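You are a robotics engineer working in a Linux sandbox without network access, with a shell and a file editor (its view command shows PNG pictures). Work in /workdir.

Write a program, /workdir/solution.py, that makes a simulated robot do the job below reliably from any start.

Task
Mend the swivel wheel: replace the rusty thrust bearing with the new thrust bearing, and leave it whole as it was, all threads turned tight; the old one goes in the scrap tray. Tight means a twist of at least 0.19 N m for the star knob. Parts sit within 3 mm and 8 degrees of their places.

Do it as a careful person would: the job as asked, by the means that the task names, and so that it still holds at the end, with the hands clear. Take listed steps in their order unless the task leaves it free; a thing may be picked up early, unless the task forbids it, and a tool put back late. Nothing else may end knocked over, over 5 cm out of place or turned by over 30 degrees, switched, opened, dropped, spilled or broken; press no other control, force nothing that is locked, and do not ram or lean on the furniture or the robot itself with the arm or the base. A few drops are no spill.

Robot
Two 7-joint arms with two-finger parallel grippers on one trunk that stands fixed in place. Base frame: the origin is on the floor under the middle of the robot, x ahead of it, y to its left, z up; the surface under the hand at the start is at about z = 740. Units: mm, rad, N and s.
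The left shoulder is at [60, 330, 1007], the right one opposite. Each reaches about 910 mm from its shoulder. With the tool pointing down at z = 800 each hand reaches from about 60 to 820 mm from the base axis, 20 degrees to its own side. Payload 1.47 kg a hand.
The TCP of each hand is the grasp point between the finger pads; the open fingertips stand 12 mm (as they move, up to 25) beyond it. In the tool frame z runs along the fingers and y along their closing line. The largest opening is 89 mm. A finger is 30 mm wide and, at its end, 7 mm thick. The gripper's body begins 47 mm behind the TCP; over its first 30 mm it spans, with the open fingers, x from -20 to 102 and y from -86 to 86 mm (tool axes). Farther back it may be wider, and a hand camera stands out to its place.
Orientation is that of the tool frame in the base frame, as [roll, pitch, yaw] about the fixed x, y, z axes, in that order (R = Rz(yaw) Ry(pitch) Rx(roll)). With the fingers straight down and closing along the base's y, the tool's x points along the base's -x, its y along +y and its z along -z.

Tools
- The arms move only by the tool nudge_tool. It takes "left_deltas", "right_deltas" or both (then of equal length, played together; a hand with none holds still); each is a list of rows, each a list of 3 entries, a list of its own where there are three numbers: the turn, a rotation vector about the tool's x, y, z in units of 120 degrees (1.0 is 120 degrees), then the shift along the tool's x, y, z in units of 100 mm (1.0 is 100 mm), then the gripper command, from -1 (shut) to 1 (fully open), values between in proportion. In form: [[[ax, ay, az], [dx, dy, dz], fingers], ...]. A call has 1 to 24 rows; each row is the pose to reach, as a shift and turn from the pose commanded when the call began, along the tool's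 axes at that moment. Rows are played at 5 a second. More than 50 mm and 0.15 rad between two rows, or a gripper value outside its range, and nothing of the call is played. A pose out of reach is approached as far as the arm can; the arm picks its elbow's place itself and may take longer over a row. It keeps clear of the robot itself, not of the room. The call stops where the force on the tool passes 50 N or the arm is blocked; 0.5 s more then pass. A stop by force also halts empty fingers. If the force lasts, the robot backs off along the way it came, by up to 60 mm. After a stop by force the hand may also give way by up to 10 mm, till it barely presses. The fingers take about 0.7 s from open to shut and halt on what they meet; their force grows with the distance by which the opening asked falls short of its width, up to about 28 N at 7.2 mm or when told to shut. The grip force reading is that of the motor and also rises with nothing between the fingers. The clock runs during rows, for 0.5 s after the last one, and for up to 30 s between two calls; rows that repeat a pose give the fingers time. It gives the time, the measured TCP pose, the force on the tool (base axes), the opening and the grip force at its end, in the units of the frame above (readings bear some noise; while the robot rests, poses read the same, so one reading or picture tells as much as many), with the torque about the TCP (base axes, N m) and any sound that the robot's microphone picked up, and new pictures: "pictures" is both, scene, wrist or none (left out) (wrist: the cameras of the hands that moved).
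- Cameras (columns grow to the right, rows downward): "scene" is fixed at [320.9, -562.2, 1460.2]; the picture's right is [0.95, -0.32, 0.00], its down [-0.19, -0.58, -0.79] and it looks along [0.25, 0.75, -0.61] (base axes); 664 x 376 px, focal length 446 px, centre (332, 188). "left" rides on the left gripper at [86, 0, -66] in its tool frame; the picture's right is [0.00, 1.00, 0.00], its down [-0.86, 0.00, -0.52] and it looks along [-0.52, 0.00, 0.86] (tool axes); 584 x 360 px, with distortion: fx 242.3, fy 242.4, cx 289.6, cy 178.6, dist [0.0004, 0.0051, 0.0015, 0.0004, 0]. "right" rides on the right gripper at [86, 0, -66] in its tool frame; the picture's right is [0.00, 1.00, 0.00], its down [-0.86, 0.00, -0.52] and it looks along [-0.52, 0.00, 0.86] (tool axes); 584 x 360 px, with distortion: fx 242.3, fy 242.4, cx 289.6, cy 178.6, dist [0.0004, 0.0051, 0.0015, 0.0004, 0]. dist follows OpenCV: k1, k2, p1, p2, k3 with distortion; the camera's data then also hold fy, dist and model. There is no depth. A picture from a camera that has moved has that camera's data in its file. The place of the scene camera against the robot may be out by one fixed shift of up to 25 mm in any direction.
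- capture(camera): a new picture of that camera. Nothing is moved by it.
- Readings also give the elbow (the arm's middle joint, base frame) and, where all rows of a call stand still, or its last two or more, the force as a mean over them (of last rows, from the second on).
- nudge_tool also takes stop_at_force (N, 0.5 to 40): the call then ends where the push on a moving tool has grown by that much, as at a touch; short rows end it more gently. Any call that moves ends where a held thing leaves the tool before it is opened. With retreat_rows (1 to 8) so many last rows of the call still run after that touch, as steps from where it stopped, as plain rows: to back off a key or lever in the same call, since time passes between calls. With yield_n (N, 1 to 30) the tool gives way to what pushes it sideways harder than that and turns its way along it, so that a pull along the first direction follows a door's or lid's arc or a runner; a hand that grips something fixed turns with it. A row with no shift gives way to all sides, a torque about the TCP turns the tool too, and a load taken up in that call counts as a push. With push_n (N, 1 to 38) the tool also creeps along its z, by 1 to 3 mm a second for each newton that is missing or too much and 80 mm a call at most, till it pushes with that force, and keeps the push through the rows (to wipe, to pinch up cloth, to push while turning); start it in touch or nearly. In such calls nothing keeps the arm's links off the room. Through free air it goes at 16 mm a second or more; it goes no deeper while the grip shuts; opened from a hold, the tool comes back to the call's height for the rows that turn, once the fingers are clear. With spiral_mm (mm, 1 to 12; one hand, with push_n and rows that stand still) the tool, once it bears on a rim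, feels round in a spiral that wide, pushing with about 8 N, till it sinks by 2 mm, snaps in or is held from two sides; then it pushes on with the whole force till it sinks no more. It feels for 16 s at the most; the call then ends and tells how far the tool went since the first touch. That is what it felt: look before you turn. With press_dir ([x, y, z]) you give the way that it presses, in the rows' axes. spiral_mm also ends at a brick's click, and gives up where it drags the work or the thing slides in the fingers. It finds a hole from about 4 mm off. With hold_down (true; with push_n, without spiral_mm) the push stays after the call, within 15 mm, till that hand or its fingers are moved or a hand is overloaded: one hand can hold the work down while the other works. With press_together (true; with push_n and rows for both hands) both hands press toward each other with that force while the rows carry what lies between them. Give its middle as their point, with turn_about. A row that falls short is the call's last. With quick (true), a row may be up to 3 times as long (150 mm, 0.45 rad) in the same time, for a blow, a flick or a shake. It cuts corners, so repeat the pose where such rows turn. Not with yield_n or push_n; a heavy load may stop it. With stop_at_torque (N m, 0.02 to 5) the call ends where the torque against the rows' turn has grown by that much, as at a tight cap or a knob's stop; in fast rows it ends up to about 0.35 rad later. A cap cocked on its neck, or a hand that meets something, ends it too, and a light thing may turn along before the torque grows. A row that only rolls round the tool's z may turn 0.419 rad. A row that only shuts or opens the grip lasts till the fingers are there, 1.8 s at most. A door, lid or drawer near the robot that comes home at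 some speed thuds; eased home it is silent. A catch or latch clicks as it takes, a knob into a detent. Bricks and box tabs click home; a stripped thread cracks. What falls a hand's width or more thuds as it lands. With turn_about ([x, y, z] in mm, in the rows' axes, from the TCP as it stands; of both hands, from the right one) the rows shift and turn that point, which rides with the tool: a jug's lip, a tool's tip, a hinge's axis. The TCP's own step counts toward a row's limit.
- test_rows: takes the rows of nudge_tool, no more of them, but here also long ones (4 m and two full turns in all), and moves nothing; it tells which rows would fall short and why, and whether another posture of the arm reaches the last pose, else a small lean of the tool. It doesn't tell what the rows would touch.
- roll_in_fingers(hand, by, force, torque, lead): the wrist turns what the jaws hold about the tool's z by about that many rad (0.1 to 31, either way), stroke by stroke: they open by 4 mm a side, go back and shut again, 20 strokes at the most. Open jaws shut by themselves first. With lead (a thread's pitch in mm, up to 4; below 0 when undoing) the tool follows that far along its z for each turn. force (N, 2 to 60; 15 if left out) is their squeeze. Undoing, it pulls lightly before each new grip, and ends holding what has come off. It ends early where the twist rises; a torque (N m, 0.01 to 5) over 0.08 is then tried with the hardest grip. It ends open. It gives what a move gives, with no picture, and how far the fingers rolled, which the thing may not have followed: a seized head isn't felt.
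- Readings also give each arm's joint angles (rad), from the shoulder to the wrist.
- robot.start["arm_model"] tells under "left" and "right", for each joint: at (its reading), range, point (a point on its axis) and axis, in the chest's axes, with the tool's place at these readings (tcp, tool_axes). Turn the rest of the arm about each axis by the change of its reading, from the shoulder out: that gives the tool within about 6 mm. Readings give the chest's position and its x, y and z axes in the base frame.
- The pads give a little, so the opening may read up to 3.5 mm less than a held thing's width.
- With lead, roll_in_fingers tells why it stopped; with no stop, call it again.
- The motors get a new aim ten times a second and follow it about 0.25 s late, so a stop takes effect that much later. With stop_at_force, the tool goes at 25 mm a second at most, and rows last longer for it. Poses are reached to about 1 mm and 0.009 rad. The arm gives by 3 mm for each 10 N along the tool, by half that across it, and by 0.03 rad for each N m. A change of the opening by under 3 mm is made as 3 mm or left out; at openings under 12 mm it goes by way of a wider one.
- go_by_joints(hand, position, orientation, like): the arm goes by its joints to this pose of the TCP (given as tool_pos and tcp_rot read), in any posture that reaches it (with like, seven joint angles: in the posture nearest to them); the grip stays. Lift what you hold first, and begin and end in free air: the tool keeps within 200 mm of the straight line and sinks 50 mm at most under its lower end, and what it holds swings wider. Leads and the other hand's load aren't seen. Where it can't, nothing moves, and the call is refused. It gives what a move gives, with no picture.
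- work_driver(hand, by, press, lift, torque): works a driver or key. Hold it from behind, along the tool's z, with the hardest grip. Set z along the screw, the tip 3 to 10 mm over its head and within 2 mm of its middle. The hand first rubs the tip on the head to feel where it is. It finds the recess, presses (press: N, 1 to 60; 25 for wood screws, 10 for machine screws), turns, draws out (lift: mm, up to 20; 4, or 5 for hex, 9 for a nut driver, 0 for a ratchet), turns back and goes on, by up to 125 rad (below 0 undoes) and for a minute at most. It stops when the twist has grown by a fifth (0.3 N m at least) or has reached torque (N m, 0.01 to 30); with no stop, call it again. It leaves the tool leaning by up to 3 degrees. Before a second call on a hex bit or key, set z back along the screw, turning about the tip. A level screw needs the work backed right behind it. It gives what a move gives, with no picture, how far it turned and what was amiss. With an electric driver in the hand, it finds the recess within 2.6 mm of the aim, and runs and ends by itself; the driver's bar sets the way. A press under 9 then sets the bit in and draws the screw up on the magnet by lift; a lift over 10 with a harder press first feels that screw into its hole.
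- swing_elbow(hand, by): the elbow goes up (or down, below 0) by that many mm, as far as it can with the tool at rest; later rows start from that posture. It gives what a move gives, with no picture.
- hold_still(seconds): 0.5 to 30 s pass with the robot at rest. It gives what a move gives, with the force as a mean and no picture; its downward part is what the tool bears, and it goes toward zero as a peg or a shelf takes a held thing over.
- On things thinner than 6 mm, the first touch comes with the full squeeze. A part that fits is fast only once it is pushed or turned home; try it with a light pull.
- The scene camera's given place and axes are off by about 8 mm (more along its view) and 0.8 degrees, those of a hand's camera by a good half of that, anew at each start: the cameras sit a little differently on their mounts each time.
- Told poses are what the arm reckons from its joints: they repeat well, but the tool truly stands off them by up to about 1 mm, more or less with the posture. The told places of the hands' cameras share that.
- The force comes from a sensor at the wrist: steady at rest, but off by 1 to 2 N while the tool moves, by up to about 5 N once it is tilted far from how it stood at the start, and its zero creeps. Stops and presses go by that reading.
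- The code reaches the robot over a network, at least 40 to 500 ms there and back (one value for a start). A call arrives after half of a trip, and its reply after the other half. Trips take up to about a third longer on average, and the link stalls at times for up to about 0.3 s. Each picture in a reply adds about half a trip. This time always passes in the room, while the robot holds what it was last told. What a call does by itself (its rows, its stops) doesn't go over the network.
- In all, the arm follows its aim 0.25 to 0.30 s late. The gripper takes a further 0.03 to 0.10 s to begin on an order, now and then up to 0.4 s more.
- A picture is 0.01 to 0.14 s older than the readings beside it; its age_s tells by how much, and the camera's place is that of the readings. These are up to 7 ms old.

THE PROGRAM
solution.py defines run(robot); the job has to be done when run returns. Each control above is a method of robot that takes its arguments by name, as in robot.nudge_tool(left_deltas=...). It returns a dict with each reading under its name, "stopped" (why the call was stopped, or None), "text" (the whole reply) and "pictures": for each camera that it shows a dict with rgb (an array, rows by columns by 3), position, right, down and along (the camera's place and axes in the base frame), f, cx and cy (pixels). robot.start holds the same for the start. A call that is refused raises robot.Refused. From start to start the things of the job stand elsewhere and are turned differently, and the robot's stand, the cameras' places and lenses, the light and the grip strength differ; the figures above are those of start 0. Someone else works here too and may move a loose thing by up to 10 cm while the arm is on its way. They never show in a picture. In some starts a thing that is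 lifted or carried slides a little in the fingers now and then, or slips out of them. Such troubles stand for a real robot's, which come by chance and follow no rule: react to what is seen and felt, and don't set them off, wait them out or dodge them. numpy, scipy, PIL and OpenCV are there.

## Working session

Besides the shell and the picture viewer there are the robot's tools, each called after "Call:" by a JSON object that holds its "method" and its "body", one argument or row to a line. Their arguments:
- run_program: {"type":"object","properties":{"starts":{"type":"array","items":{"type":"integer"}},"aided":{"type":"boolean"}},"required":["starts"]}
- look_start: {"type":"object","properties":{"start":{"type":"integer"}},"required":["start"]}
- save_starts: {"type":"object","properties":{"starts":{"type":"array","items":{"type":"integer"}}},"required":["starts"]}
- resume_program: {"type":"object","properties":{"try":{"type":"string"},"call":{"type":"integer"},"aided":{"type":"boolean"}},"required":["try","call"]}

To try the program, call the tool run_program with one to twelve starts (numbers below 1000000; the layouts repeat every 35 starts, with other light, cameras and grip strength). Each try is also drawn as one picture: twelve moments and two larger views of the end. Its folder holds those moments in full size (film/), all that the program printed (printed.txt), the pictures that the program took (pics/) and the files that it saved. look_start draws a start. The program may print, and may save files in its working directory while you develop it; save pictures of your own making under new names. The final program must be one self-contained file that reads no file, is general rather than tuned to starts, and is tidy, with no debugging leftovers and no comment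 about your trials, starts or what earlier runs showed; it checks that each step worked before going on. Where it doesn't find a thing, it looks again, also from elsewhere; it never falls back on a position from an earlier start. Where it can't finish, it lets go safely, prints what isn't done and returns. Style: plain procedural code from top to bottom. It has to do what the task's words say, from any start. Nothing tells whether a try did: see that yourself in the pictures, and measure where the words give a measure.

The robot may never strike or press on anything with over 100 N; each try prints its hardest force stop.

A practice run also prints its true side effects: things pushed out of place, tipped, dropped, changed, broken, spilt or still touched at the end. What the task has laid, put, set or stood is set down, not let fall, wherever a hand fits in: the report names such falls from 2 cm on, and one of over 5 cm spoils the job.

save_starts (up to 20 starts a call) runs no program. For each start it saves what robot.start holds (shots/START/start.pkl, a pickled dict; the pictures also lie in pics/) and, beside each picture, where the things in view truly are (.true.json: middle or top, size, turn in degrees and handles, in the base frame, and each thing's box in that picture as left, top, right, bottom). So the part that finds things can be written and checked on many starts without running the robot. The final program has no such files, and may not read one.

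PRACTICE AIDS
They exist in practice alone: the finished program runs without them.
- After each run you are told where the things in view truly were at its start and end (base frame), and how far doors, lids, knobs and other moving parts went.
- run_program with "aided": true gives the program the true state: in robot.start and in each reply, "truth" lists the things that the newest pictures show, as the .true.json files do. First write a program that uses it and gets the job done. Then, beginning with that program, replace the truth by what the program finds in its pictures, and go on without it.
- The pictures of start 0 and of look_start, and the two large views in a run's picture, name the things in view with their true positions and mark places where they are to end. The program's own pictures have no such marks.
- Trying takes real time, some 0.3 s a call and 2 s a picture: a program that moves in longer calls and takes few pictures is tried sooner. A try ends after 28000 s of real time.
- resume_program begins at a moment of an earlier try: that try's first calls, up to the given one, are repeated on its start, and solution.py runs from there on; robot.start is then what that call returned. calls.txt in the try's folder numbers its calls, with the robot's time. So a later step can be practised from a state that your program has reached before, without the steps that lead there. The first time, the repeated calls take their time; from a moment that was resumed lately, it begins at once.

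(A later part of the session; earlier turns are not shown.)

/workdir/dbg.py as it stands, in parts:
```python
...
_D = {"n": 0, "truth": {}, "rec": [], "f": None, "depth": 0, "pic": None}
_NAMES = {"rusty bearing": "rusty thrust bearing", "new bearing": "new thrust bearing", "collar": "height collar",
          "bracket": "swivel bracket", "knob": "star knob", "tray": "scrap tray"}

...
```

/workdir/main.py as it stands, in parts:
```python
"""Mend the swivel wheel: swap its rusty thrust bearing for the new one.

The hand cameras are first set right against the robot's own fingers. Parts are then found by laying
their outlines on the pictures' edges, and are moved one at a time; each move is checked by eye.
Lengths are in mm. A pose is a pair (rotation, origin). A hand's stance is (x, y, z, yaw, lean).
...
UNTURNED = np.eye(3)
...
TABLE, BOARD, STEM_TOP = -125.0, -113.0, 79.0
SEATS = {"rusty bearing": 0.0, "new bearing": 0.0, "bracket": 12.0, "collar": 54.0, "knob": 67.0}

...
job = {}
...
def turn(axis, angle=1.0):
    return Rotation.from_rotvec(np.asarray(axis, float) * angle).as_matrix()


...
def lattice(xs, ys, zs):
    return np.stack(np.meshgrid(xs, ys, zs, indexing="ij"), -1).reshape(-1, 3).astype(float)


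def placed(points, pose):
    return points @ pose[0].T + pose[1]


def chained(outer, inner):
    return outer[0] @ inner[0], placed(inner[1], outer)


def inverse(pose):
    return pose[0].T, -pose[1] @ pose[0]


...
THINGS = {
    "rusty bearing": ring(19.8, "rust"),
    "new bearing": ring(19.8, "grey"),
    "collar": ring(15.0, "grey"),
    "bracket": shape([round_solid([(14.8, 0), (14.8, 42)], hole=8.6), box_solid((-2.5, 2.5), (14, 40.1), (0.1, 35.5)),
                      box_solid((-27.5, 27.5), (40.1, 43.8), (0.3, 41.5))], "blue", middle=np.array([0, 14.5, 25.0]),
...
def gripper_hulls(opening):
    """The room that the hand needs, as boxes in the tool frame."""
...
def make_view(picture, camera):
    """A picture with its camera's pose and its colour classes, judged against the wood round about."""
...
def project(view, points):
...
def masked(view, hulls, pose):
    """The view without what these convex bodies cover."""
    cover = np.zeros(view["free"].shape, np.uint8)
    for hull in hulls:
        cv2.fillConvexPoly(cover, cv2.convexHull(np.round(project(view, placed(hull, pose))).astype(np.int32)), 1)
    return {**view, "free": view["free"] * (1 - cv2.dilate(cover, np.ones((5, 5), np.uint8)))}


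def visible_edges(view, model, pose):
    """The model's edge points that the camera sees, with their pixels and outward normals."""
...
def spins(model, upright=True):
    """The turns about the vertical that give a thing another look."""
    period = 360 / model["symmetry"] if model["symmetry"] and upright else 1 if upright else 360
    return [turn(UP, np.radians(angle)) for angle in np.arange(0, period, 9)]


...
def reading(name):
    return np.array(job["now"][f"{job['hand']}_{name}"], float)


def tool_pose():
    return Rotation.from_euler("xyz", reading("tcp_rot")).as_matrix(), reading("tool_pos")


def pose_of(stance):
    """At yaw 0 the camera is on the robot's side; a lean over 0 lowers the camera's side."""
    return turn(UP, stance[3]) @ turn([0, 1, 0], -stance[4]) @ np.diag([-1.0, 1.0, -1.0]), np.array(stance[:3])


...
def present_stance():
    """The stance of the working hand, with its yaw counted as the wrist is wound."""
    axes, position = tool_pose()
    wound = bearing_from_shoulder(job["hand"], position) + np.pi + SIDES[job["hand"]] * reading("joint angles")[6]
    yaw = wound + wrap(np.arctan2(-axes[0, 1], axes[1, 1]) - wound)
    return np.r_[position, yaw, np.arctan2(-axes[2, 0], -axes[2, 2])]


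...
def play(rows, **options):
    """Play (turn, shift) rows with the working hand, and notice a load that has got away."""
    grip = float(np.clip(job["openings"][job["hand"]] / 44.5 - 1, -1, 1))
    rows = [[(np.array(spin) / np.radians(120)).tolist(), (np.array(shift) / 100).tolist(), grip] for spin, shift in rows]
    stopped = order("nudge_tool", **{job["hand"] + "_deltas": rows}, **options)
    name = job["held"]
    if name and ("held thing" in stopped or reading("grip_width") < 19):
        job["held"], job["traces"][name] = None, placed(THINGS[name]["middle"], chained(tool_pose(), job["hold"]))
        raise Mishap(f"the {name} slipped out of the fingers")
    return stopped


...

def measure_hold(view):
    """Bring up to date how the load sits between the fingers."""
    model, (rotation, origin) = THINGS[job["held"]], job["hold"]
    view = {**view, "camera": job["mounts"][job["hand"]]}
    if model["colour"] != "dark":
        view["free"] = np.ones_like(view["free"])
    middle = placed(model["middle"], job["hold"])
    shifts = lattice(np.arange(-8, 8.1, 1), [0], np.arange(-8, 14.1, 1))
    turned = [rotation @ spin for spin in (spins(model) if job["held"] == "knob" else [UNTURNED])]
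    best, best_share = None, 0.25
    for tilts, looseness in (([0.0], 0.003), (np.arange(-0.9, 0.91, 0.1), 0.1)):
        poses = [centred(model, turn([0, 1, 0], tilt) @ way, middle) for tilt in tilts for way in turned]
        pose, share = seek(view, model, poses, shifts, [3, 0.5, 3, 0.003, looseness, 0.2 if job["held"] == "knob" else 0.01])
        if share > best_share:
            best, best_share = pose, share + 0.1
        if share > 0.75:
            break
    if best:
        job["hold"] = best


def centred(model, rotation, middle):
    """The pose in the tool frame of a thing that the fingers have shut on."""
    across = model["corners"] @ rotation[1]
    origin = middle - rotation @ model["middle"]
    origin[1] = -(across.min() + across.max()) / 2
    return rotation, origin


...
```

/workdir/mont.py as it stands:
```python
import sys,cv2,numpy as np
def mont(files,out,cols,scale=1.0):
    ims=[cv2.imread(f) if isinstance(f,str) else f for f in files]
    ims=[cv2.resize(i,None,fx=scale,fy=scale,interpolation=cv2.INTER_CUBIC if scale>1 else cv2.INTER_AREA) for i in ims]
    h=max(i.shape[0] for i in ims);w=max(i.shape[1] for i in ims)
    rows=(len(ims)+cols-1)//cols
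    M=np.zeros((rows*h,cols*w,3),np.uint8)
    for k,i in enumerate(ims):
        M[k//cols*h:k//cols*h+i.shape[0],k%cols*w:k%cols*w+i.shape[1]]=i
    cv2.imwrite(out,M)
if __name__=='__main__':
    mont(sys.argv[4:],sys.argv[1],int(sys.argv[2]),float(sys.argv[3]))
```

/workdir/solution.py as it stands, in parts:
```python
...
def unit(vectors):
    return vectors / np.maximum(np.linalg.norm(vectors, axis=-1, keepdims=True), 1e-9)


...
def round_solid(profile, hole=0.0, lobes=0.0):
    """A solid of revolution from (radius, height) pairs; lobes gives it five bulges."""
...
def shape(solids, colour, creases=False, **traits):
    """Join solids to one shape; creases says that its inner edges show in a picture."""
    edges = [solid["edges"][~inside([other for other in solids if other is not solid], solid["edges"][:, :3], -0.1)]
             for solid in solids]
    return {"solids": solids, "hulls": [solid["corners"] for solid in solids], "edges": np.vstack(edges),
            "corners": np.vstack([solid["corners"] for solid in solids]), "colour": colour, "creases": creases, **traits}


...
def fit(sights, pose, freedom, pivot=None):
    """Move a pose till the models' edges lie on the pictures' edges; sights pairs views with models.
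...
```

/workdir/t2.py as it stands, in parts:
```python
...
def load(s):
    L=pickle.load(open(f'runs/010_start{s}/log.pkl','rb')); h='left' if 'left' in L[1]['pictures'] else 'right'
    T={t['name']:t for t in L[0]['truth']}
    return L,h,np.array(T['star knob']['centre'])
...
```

```bash
cd /workdir && cat > off.py <<'EOF'
"""offline helpers for rec.pkl"""
import main as M, pickle, json, numpy as np, cv2, glob
from mont import mont
np.set_printoptions(precision=1,suppress=True,linewidth=200)
NAMES = {"rusty bearing": "rusty thrust bearing", "new bearing": "new thrust bearing", "collar": "height collar","bracket": "swivel bracket", "knob": "star knob", "tray": "scrap tray"}
def rundir(r): return glob.glob(f'runs/{r}*')[0]
def recs(r): 
    R=pickle.load(open(rundir(r)+'/rec.pkl','rb'))
    for x in R: x['dir']=rundir(r)
    return R
def loadpic(d,n,cam):
    f=f'{d}/pics/{n:03d}_{cam}'
    c=json.load(open(f+'.json')); c['rgb']=cv2.imread(f+'.png')[...,::-1].copy(); return c
def restore(rec):
    import copy
    M.job.clear(); M.job.update(copy.deepcopy(rec['job']))
    pic=loadpic(rec['dir'],*rec['pic'])
    M.job['now']['pictures']={rec['pic'][1]:pic}
    return pic
def viewof(rec,mask_held=True):
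    pic=restore(rec); j=M.job
    v=M.make_view(pic,M.chained(M.tool_pose(),j['mounts'][j['hand']]))
    v=M.masked(v,M.gripper_hulls(float(M.reading('grip_width')))[5:],M.tool_pose())
    if j['held'] and mask_held: v=M.masked(v,M.THINGS[j['held']]['hulls'],M.chained(M.tool_pose(),j['hold']))
    return v
def centre(name,pose):
    c=M.placed(M.THINGS[name]['corners'],pose); return (c.min(0)+c.max(0))/2
def truepose(rec,name,rot=np.eye(3)):
    t=rec['truth'].get(NAMES[name])
    if not t: return None
    return rot,np.array(t['centre'])-centre(name,(rot,np.zeros(3)))
def draw(view,items,size=420,pad=18,gamma=0.7,text=''):
    px=[M.visible_edges(view,m,p)[1] for m,p,*_ in items]
    a=np.vstack(px); H,W=view['free'].shape
    x0,y0=np.clip(a.min(0)-pad,0,[W-20,H-20]).astype(int); x1,y1=np.clip(a.max(0)+pad,[x0+10,y0+10],[W,H]).astype(int)
    k=size/max(x1-x0,y1-y0)
    im=(255*(view['rgb'][y0:y1,x0:x1,::-1]/255)**gamma).astype(np.uint8)
    im=cv2.resize(im,None,fx=k,fy=k,interpolation=cv2.INTER_CUBIC)
    for p,it,col in zip(px,items,[(0,255,0),(0,0,255),(255,0,0)]):
        if len(it)>2 and not it[2]: continue
        for u,v in p: cv2.circle(im,(int((u-x0+.5)*k),int((v-y0+.5)*k)),1,col,-1)
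    cv2.putText(im,text,(3,14),0,0.45,(255,255,255))
    return im
EOF
cat > t9.py <<'EOF'
from off import *
ims=[]
for r in recs('011'):
    if r['f']=='measure_hold' and r['pic'][0] in (60,63,111,133,136,160,229,232):
        v=viewof(r,False); n=M.job['held']; M.measure_hold(v)
        p=M.chained(M.tool_pose(),M.job['hold']); t=truepose(r,n)
        ims.append(draw(v,[(M.THINGS[n],p),(M.THINGS[n],t,0)],text=f"{r['pic'][0]} {n} {centre(n,p)-centre(n,t)}",size=460))
mont(ims,'v/a.png',4)
EOF
python3 t9.py
```

```text
Traceback (most recent call last):
  File "/workdir/t9.py", line 5, in <module>
    v=viewof(r,False); n=M.job['held']; M.measure_hold(v)
  File "/workdir/off.py", line 21, in viewof
    pic=restore(rec); j=M.job
  File "/workdir/off.py", line 17, in restore
    pic=loadpic(rec['dir'],*rec['pic'])
  File "/workdir/off.py", line 13, in loadpic
    c=json.load(open(f+'.json')); c['rgb']=cv2.imread(f+'.png')[...,::-1].copy(); return c
                ~~~~^^^^^^^^^^^
FileNotFoundError: [Errno 2] No such file or directory: 'runs/011_start0/pics/060_left.json'
```

View /workdir/v/a.png

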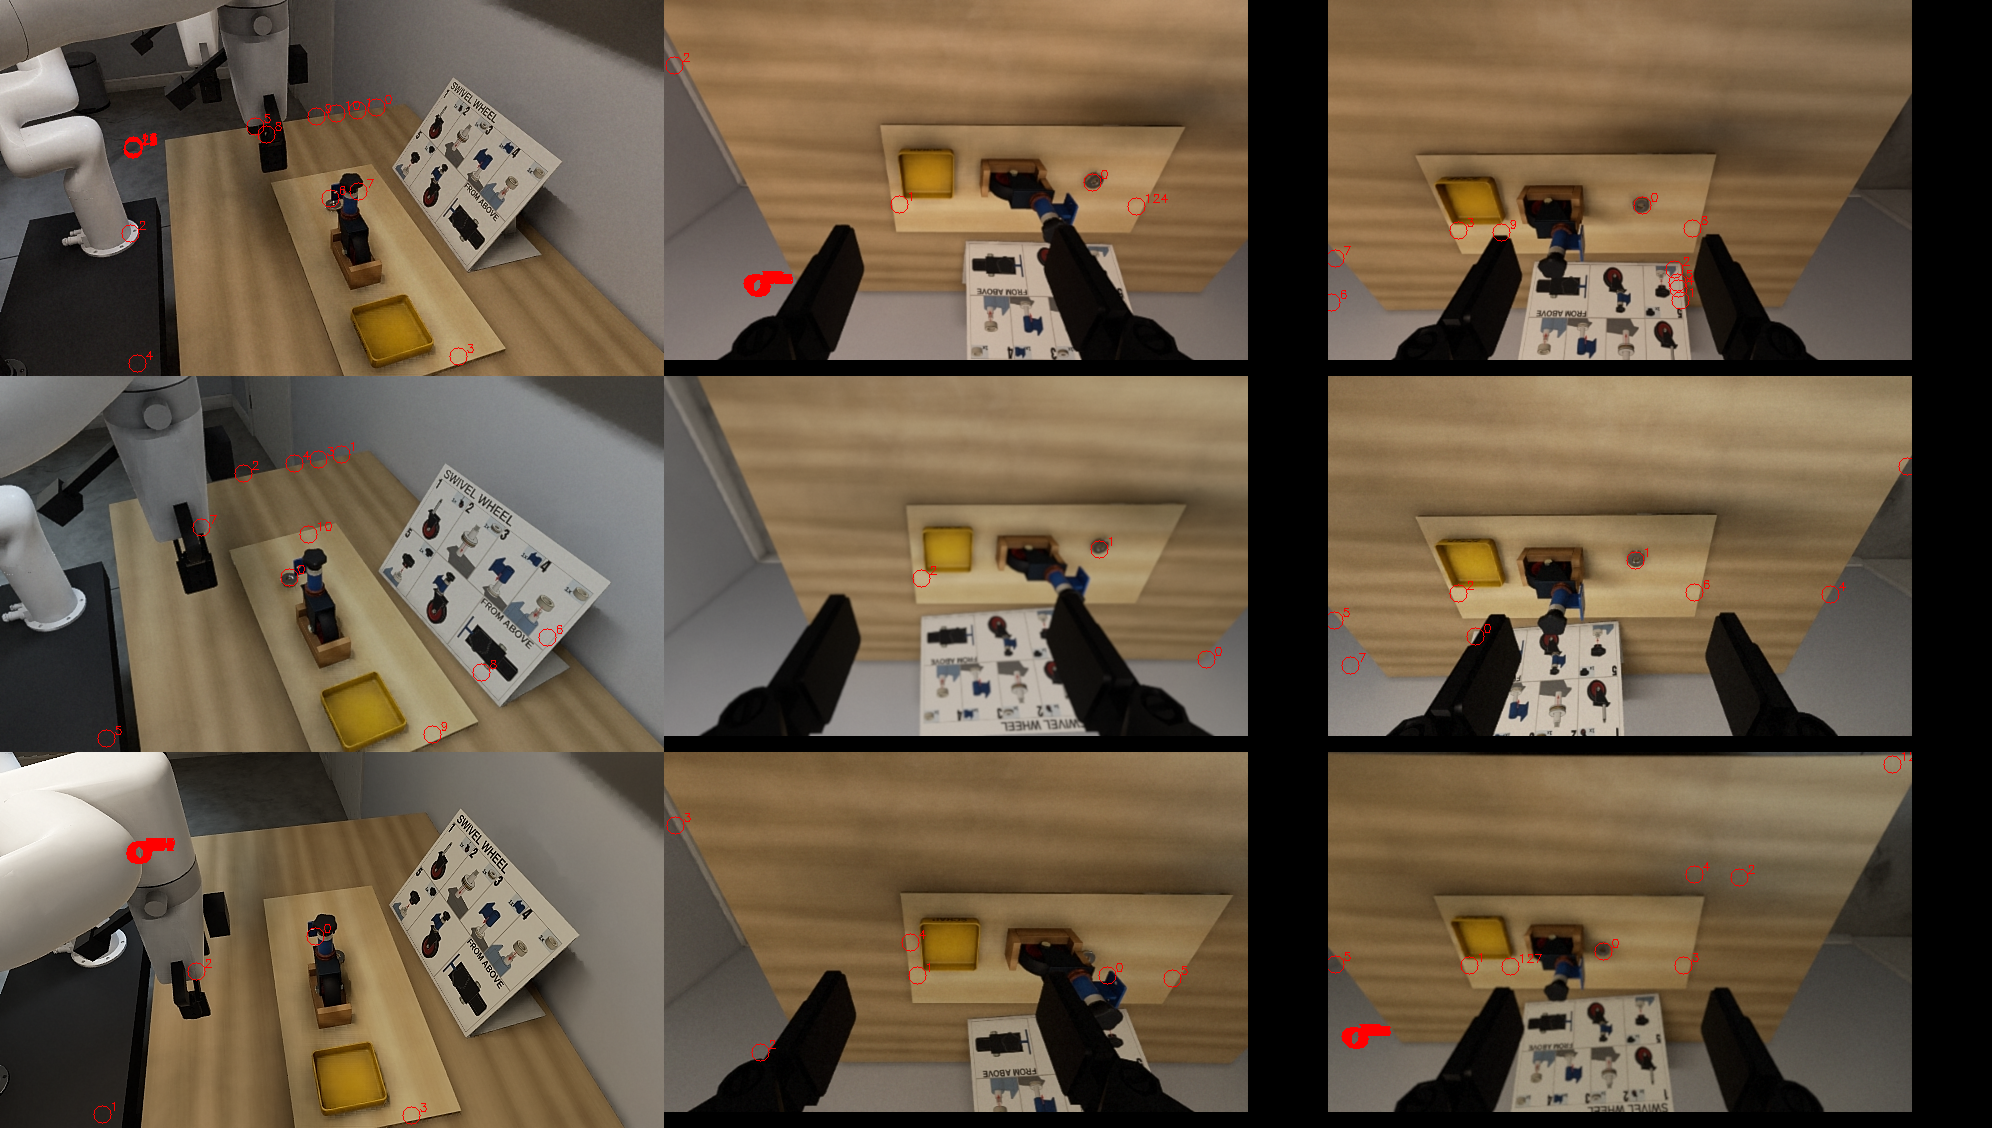

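```bash
cd /workdir && ls runs/011_start0/pics | grep png | tr '\n' ' '
```

```text
000_left.png 000_right.png 000_scene.png 005_left.png 007_left.png 010_left.png 012_left.png 015_left.png 017_left.png 021_left.png 026_left.png 032_left.png 035_left.png 051_left.png 054_left.png 056_left.png 059_left.png 061_left.png 067_left.png 070_left.png 076_left.png 079_left.png 081_left.png 088_left.png 092_left.png 098_left.png 101_left.png 103_left.png 106_left.png 108_left.png 110_left.png 112_left.png 114_left.png 117_left.png 122_left.png 127_left.png 132_left.png 136_left.png 142_left.png 148_left.png 151_left.png 156_left.png 159_left.png 164_left.png 166_left.png 170_left.png 172_left.png 176_left.png 180_left.png 185_left.png 187_left.png 191_left.png 193_left.png 195_left.png 200_left.png 205_left.png 212_left.png 216_left.png 221_left.png 224_left.png 229_left.png 231_left.png 235_left.png 237_left.png 241_left.png 243_left.png 250_left.png 253_left.png 258_left.png 262_left.png 266_left.png 268_left.png 272_left.png 274_left.png 279_left.png 283_left.png 285_left.png 286_scene.png 290_left.png 294_left.png 297_left.png 299_left.png 305_right.png 307_right.png 311_right.png 319_right.png 320_scene.png 324_right.png 331_right.png 332_scene.png 336_right.png 343_right.png 344_scene.png 348_right.png 355_right.png 356_scene.png 360_right.png 367_right.png 368_scene.png 372_right.png 379_right.png 380_scene.png 384_right.png 
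```

```bash
cd /workdir && python3 - <<'EOF'
s=open('off.py').read()
s=s.replace("""    f=f'{d}/pics/{n:03d}_{cam}'
""","""    calls=[int(l.split()[0]) for l in open(d+'/log.txt') if "'pictures': 'wrist'" in l]
    files=sorted((f[:-4] for f in glob.glob(d+'/pics/*.png') if 'scene' not in f and '/000_' not in f),key=lambda f:int(f.split('/')[-1].split('_')[0]))
    f=files[calls.index(n)]
""")
open('off.py','w').write(s)
EOF
rm -f v/a.png; python3 t9.py; head -12 runs/011_start0/calls.txt
```

```text
1 3.2 s nudge_tool
2 5.5 s nudge_tool
3 6.9 s nudge_tool
4 7.8 s nudge_tool
5 9.3 s nudge_tool
6 10.3 s nudge_tool
7 13.5 s nudge_tool
8 14.4 s nudge_tool
9 16.1 s nudge_tool
10 17.1 s nudge_tool
11 20.8 s nudge_tool
12 21.8 s nudge_tool
```

View /workdir/v/a.png

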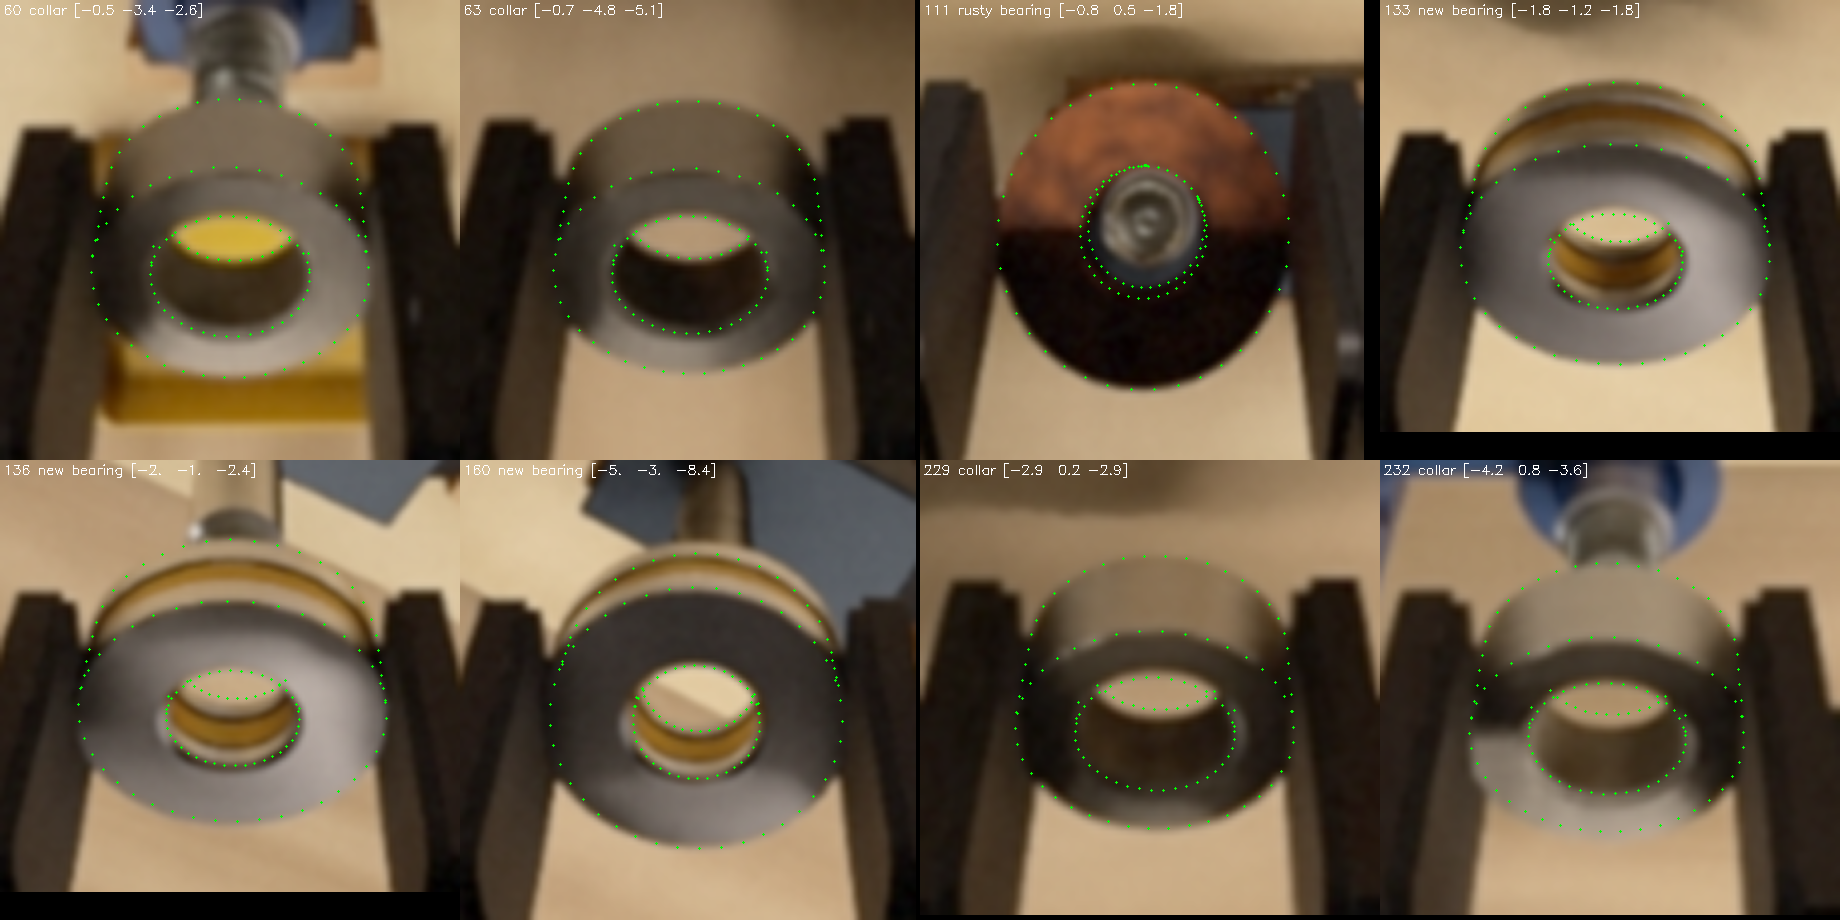

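```bash
cd /workdir && grep -n "stop_at_force\|touch\|f=" runs/008_start0/solution.py | head -20; cat > t10.py <<'EOF'
from off import *
from scipy.optimize import minimize
R=[r for r in recs('011') if r['f']=='measure_hold' and r['job']['held'] in ('collar','new bearing','rusty bearing')]
data={}
for r in R:
    v=viewof(r,False); n=M.job['held']; M.measure_hold(v)
    t=r['truth'].get(NAMES[n]); 
    v['free']=np.ones_like(v['free'])
    p=M.chained(M.tool_pose(),M.job['hold'])
    data.setdefault(n,[]).append((v,p,np.array(t['centre'])))
def mk(rad,c,hole,n): return M.shape([M.round_solid([(rad,c),(rad,12-c)],hole=hole)],M.THINGS[n]['colour'],creases=True,middle=np.array([0,0,6.]))
for n,r0 in (('collar',15),('new bearing',20),('rusty bearing',20)):
    print(n,len(data[n]))
    for dr in (0.2,0.5,0.8):
      for c in (0.1,0.4,0.7):
        o=[]
        for hole in (7.8,8.1,8.4,8.7):
            m=mk(r0-dr,c,hole,n); S=[];E=[]
            for v,p,t in data[n][:9]:
                sight=M.unit(t-v['camera'][1]); mid=M.placed(m['middle'],p)
                p0=(p[0],p[1]-sight*((mid-t)@sight))
                q,s=M.fit([(v,m)],p0,[10,10,10,.1,.1,.1]); S.append(s); E.append((M.placed(m['middle'],q)-t)@sight)
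            o.append(f"{np.mean(S):.2f} {np.mean(E):5.1f}±{np.std(E):.1f}")
        print(' ',r0-dr,c,' | '.join(o))
EOF
python3 t10.py
```

```text
17:        f=20/n
54:    go(h,p+[0,0,95],step=5,stop_at_force=10); tr(names=['rusty']); need(40)
56:    go(h,p+[0,-225,-115],step=2.5,stop_at_force=3); tr(names=['rusty'])
63:        go(h,[575.5+dx,100+dy,930],step=4,stop_at_force=5); tr(names=['new','fork']); need(40)
66:    go(h,[575.5,100,978]); go(h,[575.5,100,899],step=4,stop_at_force=6); grip(h,55); tr(names=['new','fork'])
71:        go(h,[575+dx,114.5+dy,935],step=4,stop_at_force=5); tr(names=['bracket','fork']); need(59)
74:    go(h,[575,114.5,990]); go(h,[575,114.5,910],step=4,stop_at_force=6); grip(h,80); tr(names=['bracket','fork'])
76:    go(h,[574.5,99.5,978]); go(h,[574.5,99.5,935],step=4,stop_at_force=6); grip(h,50); tr(names=['collar'])
78:    go(h,[576,100,988]); go(h,[576,100,965],step=2,stop_at_force=4); tr(names=['knob','fork']); need(44)
collar 9
  14.8 0.1 0.66   2.5±0.5 | 0.68   2.9±0.5 | 0.66   2.5±0.8 | 0.68   1.6±0.7
  14.8 0.4 0.69   1.2±0.5 | 0.71   1.5±0.4 | 0.68   1.2±0.5 | 0.66   0.3±0.6
  14.8 0.7 0.71  -0.3±0.5 | 0.72   0.0±0.3 | 0.67  -0.0±0.5 | 0.64  -1.7±0.8
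  14.5 0.1 0.66   0.5±0.5 | 0.66   0.8±0.7 | 0.66  -0.1±0.8 | 0.72  -1.0±0.8
  14.5 0.4 0.70  -0.7±0.4 | 0.69  -0.5±0.5 | 0.66  -1.4±0.6 | 0.70  -2.3±0.6
  14.5 0.7 0.72  -2.2±0.4 | 0.70  -1.9±0.4 | 0.65  -2.7±0.4 | 0.67  -4.5±0.4
  14.2 0.1 0.64  -1.5±0.5 | 0.64  -1.8±1.0 | 0.69  -2.9±0.9 | 0.75  -3.2±0.6
  14.2 0.4 0.69  -2.5±0.4 | 0.67  -3.1±0.7 | 0.68  -4.0±0.6 | 0.75  -4.8±0.6
  14.2 0.7 0.71  -4.0±0.4 | 0.67  -4.4±0.5 | 0.66  -5.4±0.5 | 0.72  -6.7±0.3
new bearing 15
  19.8 0.1 0.57   2.6±1.4 | 0.61   3.7±2.1 | 0.62   3.9±2.2 | 0.67   3.1±2.0
  19.8 0.4 0.59   2.6±1.7 | 0.62   3.3±2.0 | 0.64   3.4±2.2 | 0.68   2.7±2.0
  19.8 0.7 0.60   2.1±1.7 | 0.63   2.6±2.0 | 0.66   2.7±2.1 | 0.69   2.2±1.8
  19.5 0.1 0.60   1.3±2.3 | 0.62   2.1±2.3 | 0.65   1.8±2.3 | 0.70   1.0±1.9
  19.5 0.4 0.60   0.9±2.2 | 0.62   1.7±2.1 | 0.65   1.4±2.2 | 0.70   0.6±1.9
  19.5 0.7 0.61   0.6±1.9 | 0.64   0.9±2.1 | 0.66   0.8±2.0 | 0.71   0.4±1.3
  19.2 0.1 0.61  -0.2±2.3 | 0.62   0.2±2.3 | 0.66  -0.4±2.3 | 0.73  -1.0±1.8
  19.2 0.4 0.61  -0.6±2.2 | 0.63  -0.1±2.3 | 0.67  -0.7±2.1 | 0.72  -1.5±1.6
  19.2 0.7 0.62  -1.0±2.0 | 0.65  -0.9±2.1 | 0.68  -1.3±1.9 | 0.73  -1.7±1.1
rusty bearing 2
  19.8 0.1 0.67  -0.3±0.9 | 0.71   0.3±0.4 | 0.74   0.5±0.5 | 0.73   0.6±0.7
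  19.8 0.4 0.66  -1.3±1.7 | 0.72  -0.0±0.4 | 0.76   0.1±0.5 | 0.72   0.1±0.6
  19.8 0.7 0.67  -2.0±2.0 | 0.72  -0.4±0.4 | 0.76  -0.2±0.5 | 0.71  -0.2±0.5
  19.5 0.1 0.66  -2.0±0.7 | 0.74  -1.7±0.4 | 0.75  -1.5±0.7 | 0.70  -1.5±0.6
  19.5 0.4 0.66  -2.9±1.2 | 0.75  -2.0±0.4 | 0.75  -2.0±0.9 | 0.71  -2.0±0.5
  19.5 0.7 0.68  -2.6±0.6 | 0.75  -2.3±0.4 | 0.75  -2.3±0.8 | 0.70  -2.3±0.4
  19.2 0.1 0.69  -3.8±0.4 | 0.74  -3.8±0.6 | 0.74  -3.4±0.9 | 0.69  -3.8±0.4
  19.2 0.4 0.71  -4.1±0.4 | 0.74  -4.0±0.5 | 0.73  -3.8±0.7 | 0.71  -4.5±0.1
  19.2 0.7 0.71  -4.4±0.5 | 0.74  -4.3±0.5 | 0.73  -4.2±0.6 | 0.71  -4.6±0.1
```

```bash
cd /workdir && cat > t11.py <<'EOF'
from off import *
ims=[]
for r in recs('011'):
    if r['f']=='measure_hold' and r['pic'][0] in (41,45,47,83,87,95):
        v=viewof(r); p=M.placed(M.THINGS[M.job['held']]['middle'],M.chained(M.tool_pose(),M.job['hold'])); p[2]=741
        im=v['rgb'][...,::-1].astype(np.uint8).copy()
        im2=im.copy(); im2[(v['colours']['wood']<.5)&(v['free']>0)]=(255,0,255)
        for q in M.project(v,p+M.lattice((-30,30),(-30,30),[0])): cv2.circle(im2,tuple(q.astype(int)),3,(0,255,0),-1)
        ims+=[im,im2]
mont(ims,'v/a.png',4,0.8)
EOF
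python3 t11.py; awk '$1>=276 && $1<=296' runs/011_start0/log.txt | grep ' \. \|TEXT' | sed -E 's/ +/ /g' | cut -c1-150; grep -A1 "^17[5-7]" runs/011_start0/log.txt | grep TEXT | cut -c1-220
```

```text
276 740.5 . r 24 [536.2 -200.2 976.6 y208 l-0.18] w 88.7 F [-0.4 -0.6 0.1] Tz -0.01 
277 746.1 . r 24 [731.8 -240.3 852.7 y69 l0.23] w 88.7 F [-0.4 -1. 0.3] Tz 0.00 
278 747.8 . r 5 [765.3 -246.1 832.9 y45 l0.30] w 88.7 F [-0.6 -0.9 0. ] Tz 0.01 
279 748.8 . r 1 {'pictures': 'wrist'} [765.0 -246.3 832.1 y45 l0.30] w 88.7 F [-0.5 -0.9 -0.4] Tz 0.01 
280 751.7 . r 7 [763.8 -245.8 1040.2 y45 l0.30] w 88.7 F [-0.3 -0.6 0. ] Tz 0.00 
281 754.2 . r 24 [706.0 -129.3 1039.2 y76 l0.09] w 88.7 F [-0.4 -0.7 -0.1] Tz 0.00 
281 754.2 TEXT right hand out of reach, approached as far as the arm can: row 7 (row 7: the arm is stretched; short by 10.0 mm and 0.052 rad) | right 
282 755.2 . r 21 [700.5 -120.2 1038.1 y79 l0.08] w 88.7 F [ 0. -0.5 -0.2] Tz 0.00 
282 755.2 TEXT right hand out of reach, approached as far as the arm can: row 1 (row 1: the arm is stretched; short by 10.0 mm and 0.052 rad) | right 
283 756.4 . r 1 [700.4 -120.2 1037.9 y79 l0.08] w 88.7 F [-0.3 -0.8 0. ] Tz 0.00 
284 757.5 . r 5 {'stop_at_force': 10} [698.4 -120.5 1040.3 y79 l0.08] w 88.7 F [-0.2 -0.6 -0.3] Tz 0.00 
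284 757.5 TEXT right hand out of reach, approached as far as the arm can: row 2 (row 2: the arm is stretched; short by 6.0 mm and 0.0 rad) | right joi
285 760.9 . r 11 [447.8 69.5 1039.8 y90 l-0.00] w 88.7 F [-0.5 -0.7 -0.2] Tz 0.00 
286 762.8 . r 6 [448.5 70.1 883.7 y90 l-0.00] w 88.7 F [-0.2 -0.6 -0.1] Tz 0.00 
287 763.8 . r 1 {'pictures': 'wrist'} [448.4 69.8 884.0 y90 l-0.00] w 88.7 F [-0.5 -0.6 -0.2] Tz 0.00 
289 766.0 . r 1 [448.4 69.6 889.3 y90 l-0.00] w 88.7 F [-0.4 -0.5 -0.6] Tz 0.00 
290 769.4 . r 13 [673.6 -222.3 891.1 y90 l-0.00] w 88.7 F [-0.4 -0.2 0.1] Tz -0.01 
291 770.5 . r 2 [671.5 -225.7 837.9 y90 l-0.00] w 88.7 F [-0.3 -0.6 -0.1] Tz 0.00 
292 771.5 . r 1 {'pictures': 'wrist'} [671.3 -225.8 837.9 y90 l-0.00] w 88.7 F [-0.4 -0.7 -0.2] Tz 0.00 
293 773.9 . r 6 [671.5 -225.9 993.3 y90 l-0.00] w 88.7 F [-0.1 -0.7 -0.5] Tz 0.00 
294 778.6 . r 21 [632.6 216.5 993.7 y185 l-0.54] w 88.7 F [-0.2 -0.5 -0.2] Tz 0.03 
294 778.6 TEXT right hand out of reach, approached as far as the arm can: row 20 (row 20: the arm is stretched; short by 25.0 mm and 0.087 rad) | righ
295 779.6 . r 1 [632.8 216.3 993.6 y185 l-0.54] w 88.7 F [-0.3 -0.7 -0.2] Tz 0.04 
296 781.2 . r 5 {'stop_at_force': 10} [631.3 214.2 1004.9 y185 l-0.55] w 88.7 F [-0.2 -0.5 -0.1] Tz 0.03 
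296 781.2 TEXT right hand out of reach, approached as far as the arm can: row 4 (row 4: the arm is stretched; short by 5.0 mm and 0.0 rad) | right joi
176  534.2       TEXT left hand out of reach, approached as far as the arm can: row 1 (row 1: the arm would meet the other arm; short by 29.0 mm and 0.017 rad) | left joints allow a turn about the tool's z of: [0.175, -1
177  537.7       TEXT left hand out of reach, approached as far as the arm can: row 4 (row 4: the arm is stretched; short by 5.0 mm and 0.0 rad) | left joints allow a turn about the tool's z of: [4.189, -2.094]
```

View /workdir/v/a.png

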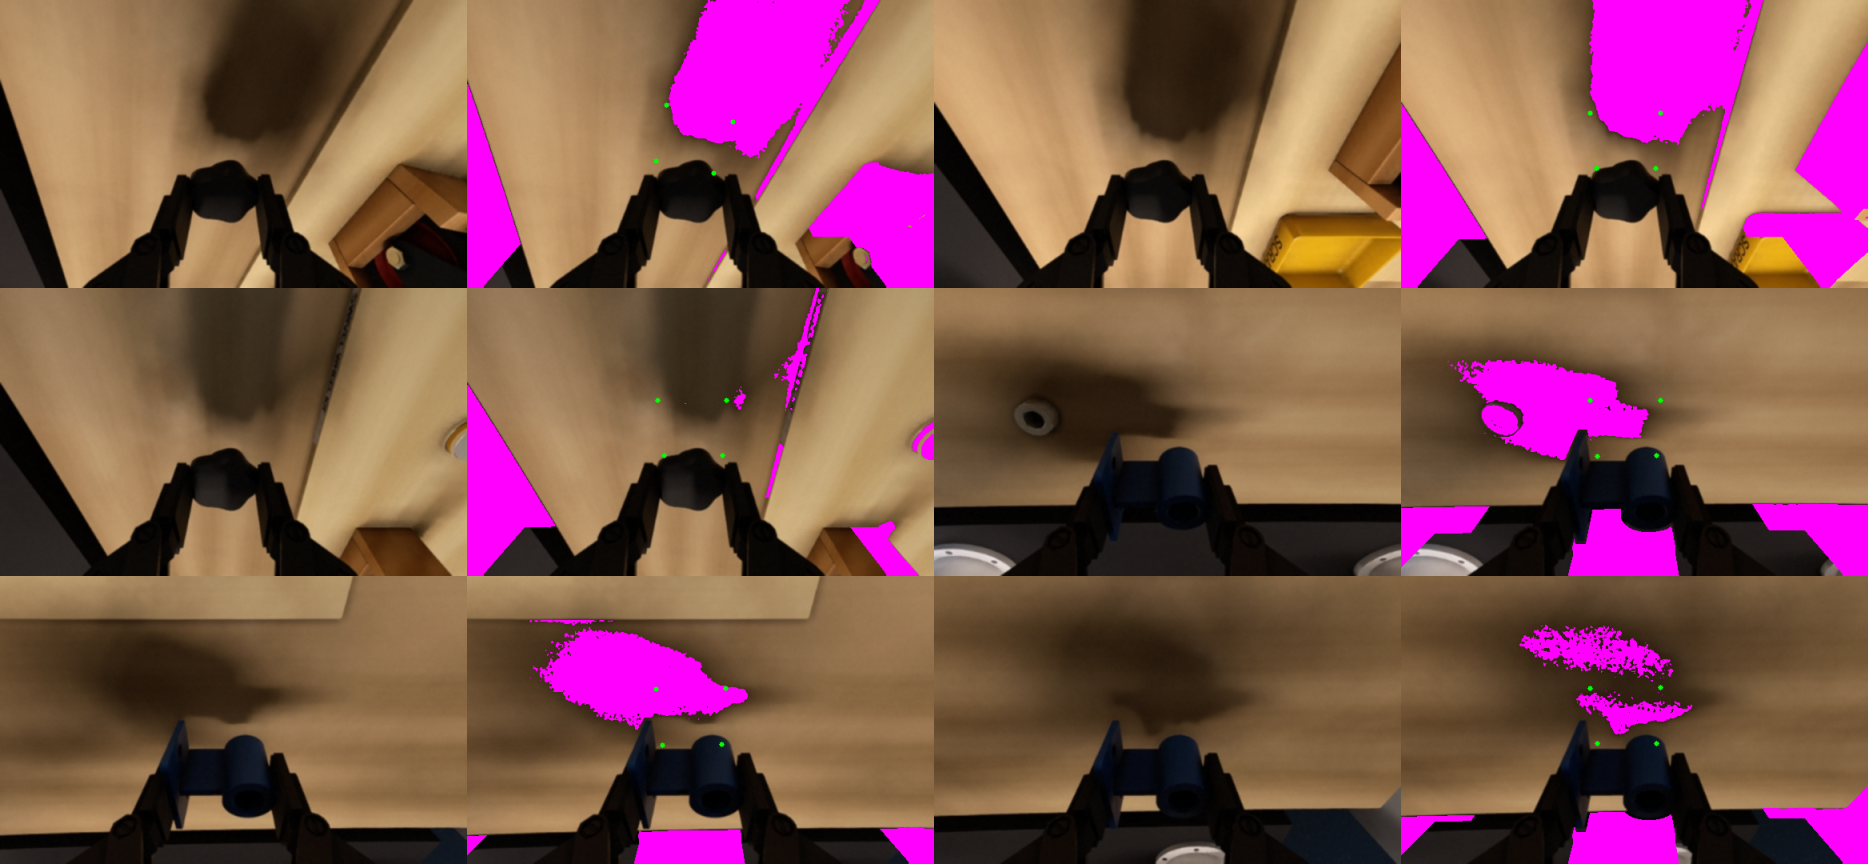

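```bash
cd /workdir && cat > ed.py <<'EOF'
"""edit helper: replace whole top-level functions in main.py"""
import re
def get(): return open('/workdir/main.py').read()
def put(s): open('/workdir/main.py','w').write(s)
def func(name,new):
    s=get(); m=re.search(r'^def '+name+r'\(.*?(?=^\S|\Z)',s,re.S|re.M) if False else None
    i=s.index('\ndef '+name+'(')+1
    m=re.search(r'\n\n\n(?=\S)|\Z',s[i:]); j=i+m.start()
    put(s[:i]+new.strip('\n')+s[j:] if new.strip() else s[:i]+s[j:].lstrip('\n'))
def rep(a,b):
    s=get(); assert s.count(a)==1,(s.count(a),a); put(s.replace(a,b))
EOF
python3 - <<'EOF'
from ed import *
func('ring','''
def ring(radius, hole, colour):
    """A ring with its edges at the middle of their chamfers."""
    return shape([round_solid([(radius, 0.6), (radius, 11.4)], hole=hole)], colour, creases=True,
                 middle=np.array([0, 0, 6.0]), rests=[(0, 0, -1), (1, 0, 0)], symmetry=0)
''')
rep('ring(19.8, "rust")','ring(19.7, 8.4, "rust")')
rep('ring(19.8, "grey")','ring(19.5, 8.7, "grey")')
rep('ring(15.0, "grey")','ring(14.75, 8.2, "grey")')
func('measure_hold','''
def measure_hold(view):
    """Bring up to date how the load sits in the fingers: likely as it was or slid down, else tipped, else anyhow."""
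    name = job["held"]
    model, level = THINGS[name], pose_of([0, 0, 0, 0, present_stance()[4]])
    view = {**view, "camera": chained(level, job["mounts"][job["hand"]])}
    if name != "knob":
        view["free"] = np.ones_like(view["free"])
    hold = chained(level, job["hold"])
    middle = placed(model["middle"], hold)
    turned = [hold[0] @ spin for spin in (spins(model) if name == "knob" else [UNTURNED])]
    tipped = np.arange(-0.9, 0.91, 0.1)
    needed = 0.25
    for tilts, sideways, give in (([0.0], [0], 0.2), (tipped, [0], 0.4), (tipped, np.arange(-8, 8.1), 3)):
        poses = [centred(model, turn([0, 1, 0], tilt) @ way, middle) for tilt in tilts for way in turned]
        freedom = [give, 0.5, 3, 0.003, 0.02 if len(tilts) == 1 else 0.1, 0.2 if name == "knob" else 0.01]
        pose, share = seek(view, model, poses, lattice(sideways, [0], np.arange(-14, 8.1)), freedom)
        if share > needed:
            job["hold"], needed = chained(inverse(level), pose), share + 0.1
''')
EOF
cat > t12.py <<'EOF'
from off import *
import sys
sk=M.seek; S=[]
def seek(*a): r=sk(*a); S.append(round(r[1],2)); return r
M.seek=seek
last=None
for r in recs(sys.argv[1]):
    if r['f']!='measure_hold': last=None if r['job']['held'] is None else last; continue
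    v=viewof(r,False); n=M.job['held']
    if last and last[0]==n: M.job['hold']=last[1]
    S.clear(); M.measure_hold(v); last=n,M.job['hold']
    p=M.chained(M.tool_pose(),M.job['hold']); t=r['truth'].get(NAMES[n])
    if t and (n!='bracket' or r['pic'][0]%3==0): print(r['pic'][0],n,S,M.placed(M.THINGS[n]['middle'],M.job['hold']),'err',centre(n,p)-t['centre'],'tilt',round(np.degrees(np.arccos(min(1,p[0][2,2])))),t['tilt'])
EOF
python3 t12.py 011
```

```text
38 knob [0.84, 0.85, 0.8] [ 0.4 -0.1 19.5] err [-0.8 -1.3  0.6] tilt 0 0
41 knob [0.94, 0.94, 0.87] [ 0.3  0.1 19.4] err [0.4 1.8 1.4] tilt 1 0
43 knob [0.95, 0.95, 0.88] [ 0.3 -0.1 19.4] err [-0.1  1.6  1. ] tilt 1 0
45 knob [0.95, 0.94, 0.85] [ 0.3  0.  19.4] err [ 1.3 -0.1  1.1] tilt 1 0
47 knob [0.96, 0.95, 0.87] [ 0.3 -0.1 19.4] err [1.4 0.3 1.1] tilt 1 0
60 collar [0.66, 0.71, 0.67] [ 0.2 -0.1 20.7] err [-0.3  0.4  1. ] tilt 1 0
63 collar [0.71, 0.72, 0.71] [ 0.3  0.  19.5] err [-0.5  0.4  0.9] tilt 3 4
65 collar [0.7, 0.7, 0.74] [ 0.3  0.1 19.6] err [-0.2 -0.1  1.4] tilt 2 4
87 bracket [0.43, 0.46, 0.46] [ 0.1 -0.1 12.8] err [-0.8  0.3 -0.5] tilt 0 1
93 bracket [0.62, 0.64, 0.64] [ 0.  -0.1 12.9] err [-0.9 -0.2 -0.7] tilt 1 0
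111 rusty bearing [0.69, 0.73, 0.73] [-13.6  -0.   23.7] err [-0.5  0.5  0.1] tilt 0 0
115 rusty bearing [0.73, 0.74, 0.75] [-13.3   0.   23.4] err [-0.7 -0.1  1. ] tilt 1 0
133 new bearing [0.65, 0.66, 0.63] [-0.1  0.1 19.4] err [ 0.2 -0.1  0.8] tilt 0 0
136 new bearing [0.64, 0.64, 0.67] [-0.1  0.  19.5] err [0.  0.3 0.7] tilt 0 0
140 new bearing [0.57, 0.69, 0.71] [-0.1  0.1 19. ] err [0.4 0.3 1.8] tilt 6 5
142 new bearing [0.7, 0.7, 0.71] [-0.2  0.1 19. ] err [-0.3  0.1  2.2] tilt 6 4
146 new bearing [0.71, 0.72, 0.73] [-0.2  0.1 19.1] err [-0.1  0.2  1.7] tilt 7 6
148 new bearing [0.71, 0.72, 0.72] [-0.2  0.1 19.1] err [-0.4  0.2  1.5] tilt 7 6
152 new bearing [0.72, 0.74, 0.73] [-0.1  0.1 19.1] err [-0.1  0.4  1.9] tilt 7 8
156 new bearing [0.63, 0.64, 0.69] [-0.2  0.1 19.3] err [ 0.4 -0.1  1.5] tilt 2 2
160 new bearing [0.61, 0.62, 0.68] [-0.3 -0.1 19.5] err [ 0.  -0.2  1.3] tilt 7 7
162 new bearing [0.62, 0.63, 0.68] [-0.2 -0.1 19.5] err [-0.2  0.1  1. ] tilt 7 7
166 new bearing [0.56, 0.64, 0.68] [-2.5 -0.2 21.4] err [-1.8 -0.5 -1.1] tilt 2 4
168 new bearing [0.65, 0.65, 0.65] [-2.6 -0.1 21.5] err [-0.9 -1.1 -1.4] tilt 2 5
170 new bearing [0.65, 0.66, 0.65] [-2.6 -0.2 21.4] err [-2.1 -0.3 -1.9] tilt 2 4
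174 new bearing [0.67, 0.67, 0.66] [-2.5 -0.2 21.4] err [-2.3  0.4 -1.4] tilt 2 4
179 new bearing [0.67, 0.67, 0.68] [-2.6  0.  21.4] err [-1.7  0.1 -0.9] tilt 2 5
201 bracket [0.39, 0.4, 0.42] [ 0.3  0.  12.3] err [-1.   0.1 -0.1] tilt 1 0
207 bracket [0.42, 0.42, 0.43] [ 0.3  0.  12.4] err [-0.9  0.4  0.2] tilt 1 0
213 bracket [0.42, 0.43, 0.44] [ 0.3  0.  12.4] err [-0.3 -0.3  0. ] tilt 1 0
229 collar [0.69, 0.77, 0.77] [-0.4 -0.1 21.3] err [-0.2  0.  -0.3] tilt 0 0
232 collar [0.65, 0.68, 0.68] [-0.4 -0.1 21.3] err [-0.5  0.8  0.7] tilt 1 0
236 collar [0.69, 0.7, 0.7] [-0.4 -0.1 21.2] err [-0.2  0.   0.5] tilt 2 1
238 collar [0.68, 0.69, 0.71] [-0.4 -0.  21.2] err [-0.1  0.4  0.4] tilt 2 0
242 collar [0.69, 0.69, 0.7] [-0.4 -0.1 21.2] err [-0.2  0.8 -0.1] tilt 3 1
244 collar [0.7, 0.69, 0.7] [-0.4 -0.1 21.2] err [-0.2  0.3  0.1] tilt 3 0
```

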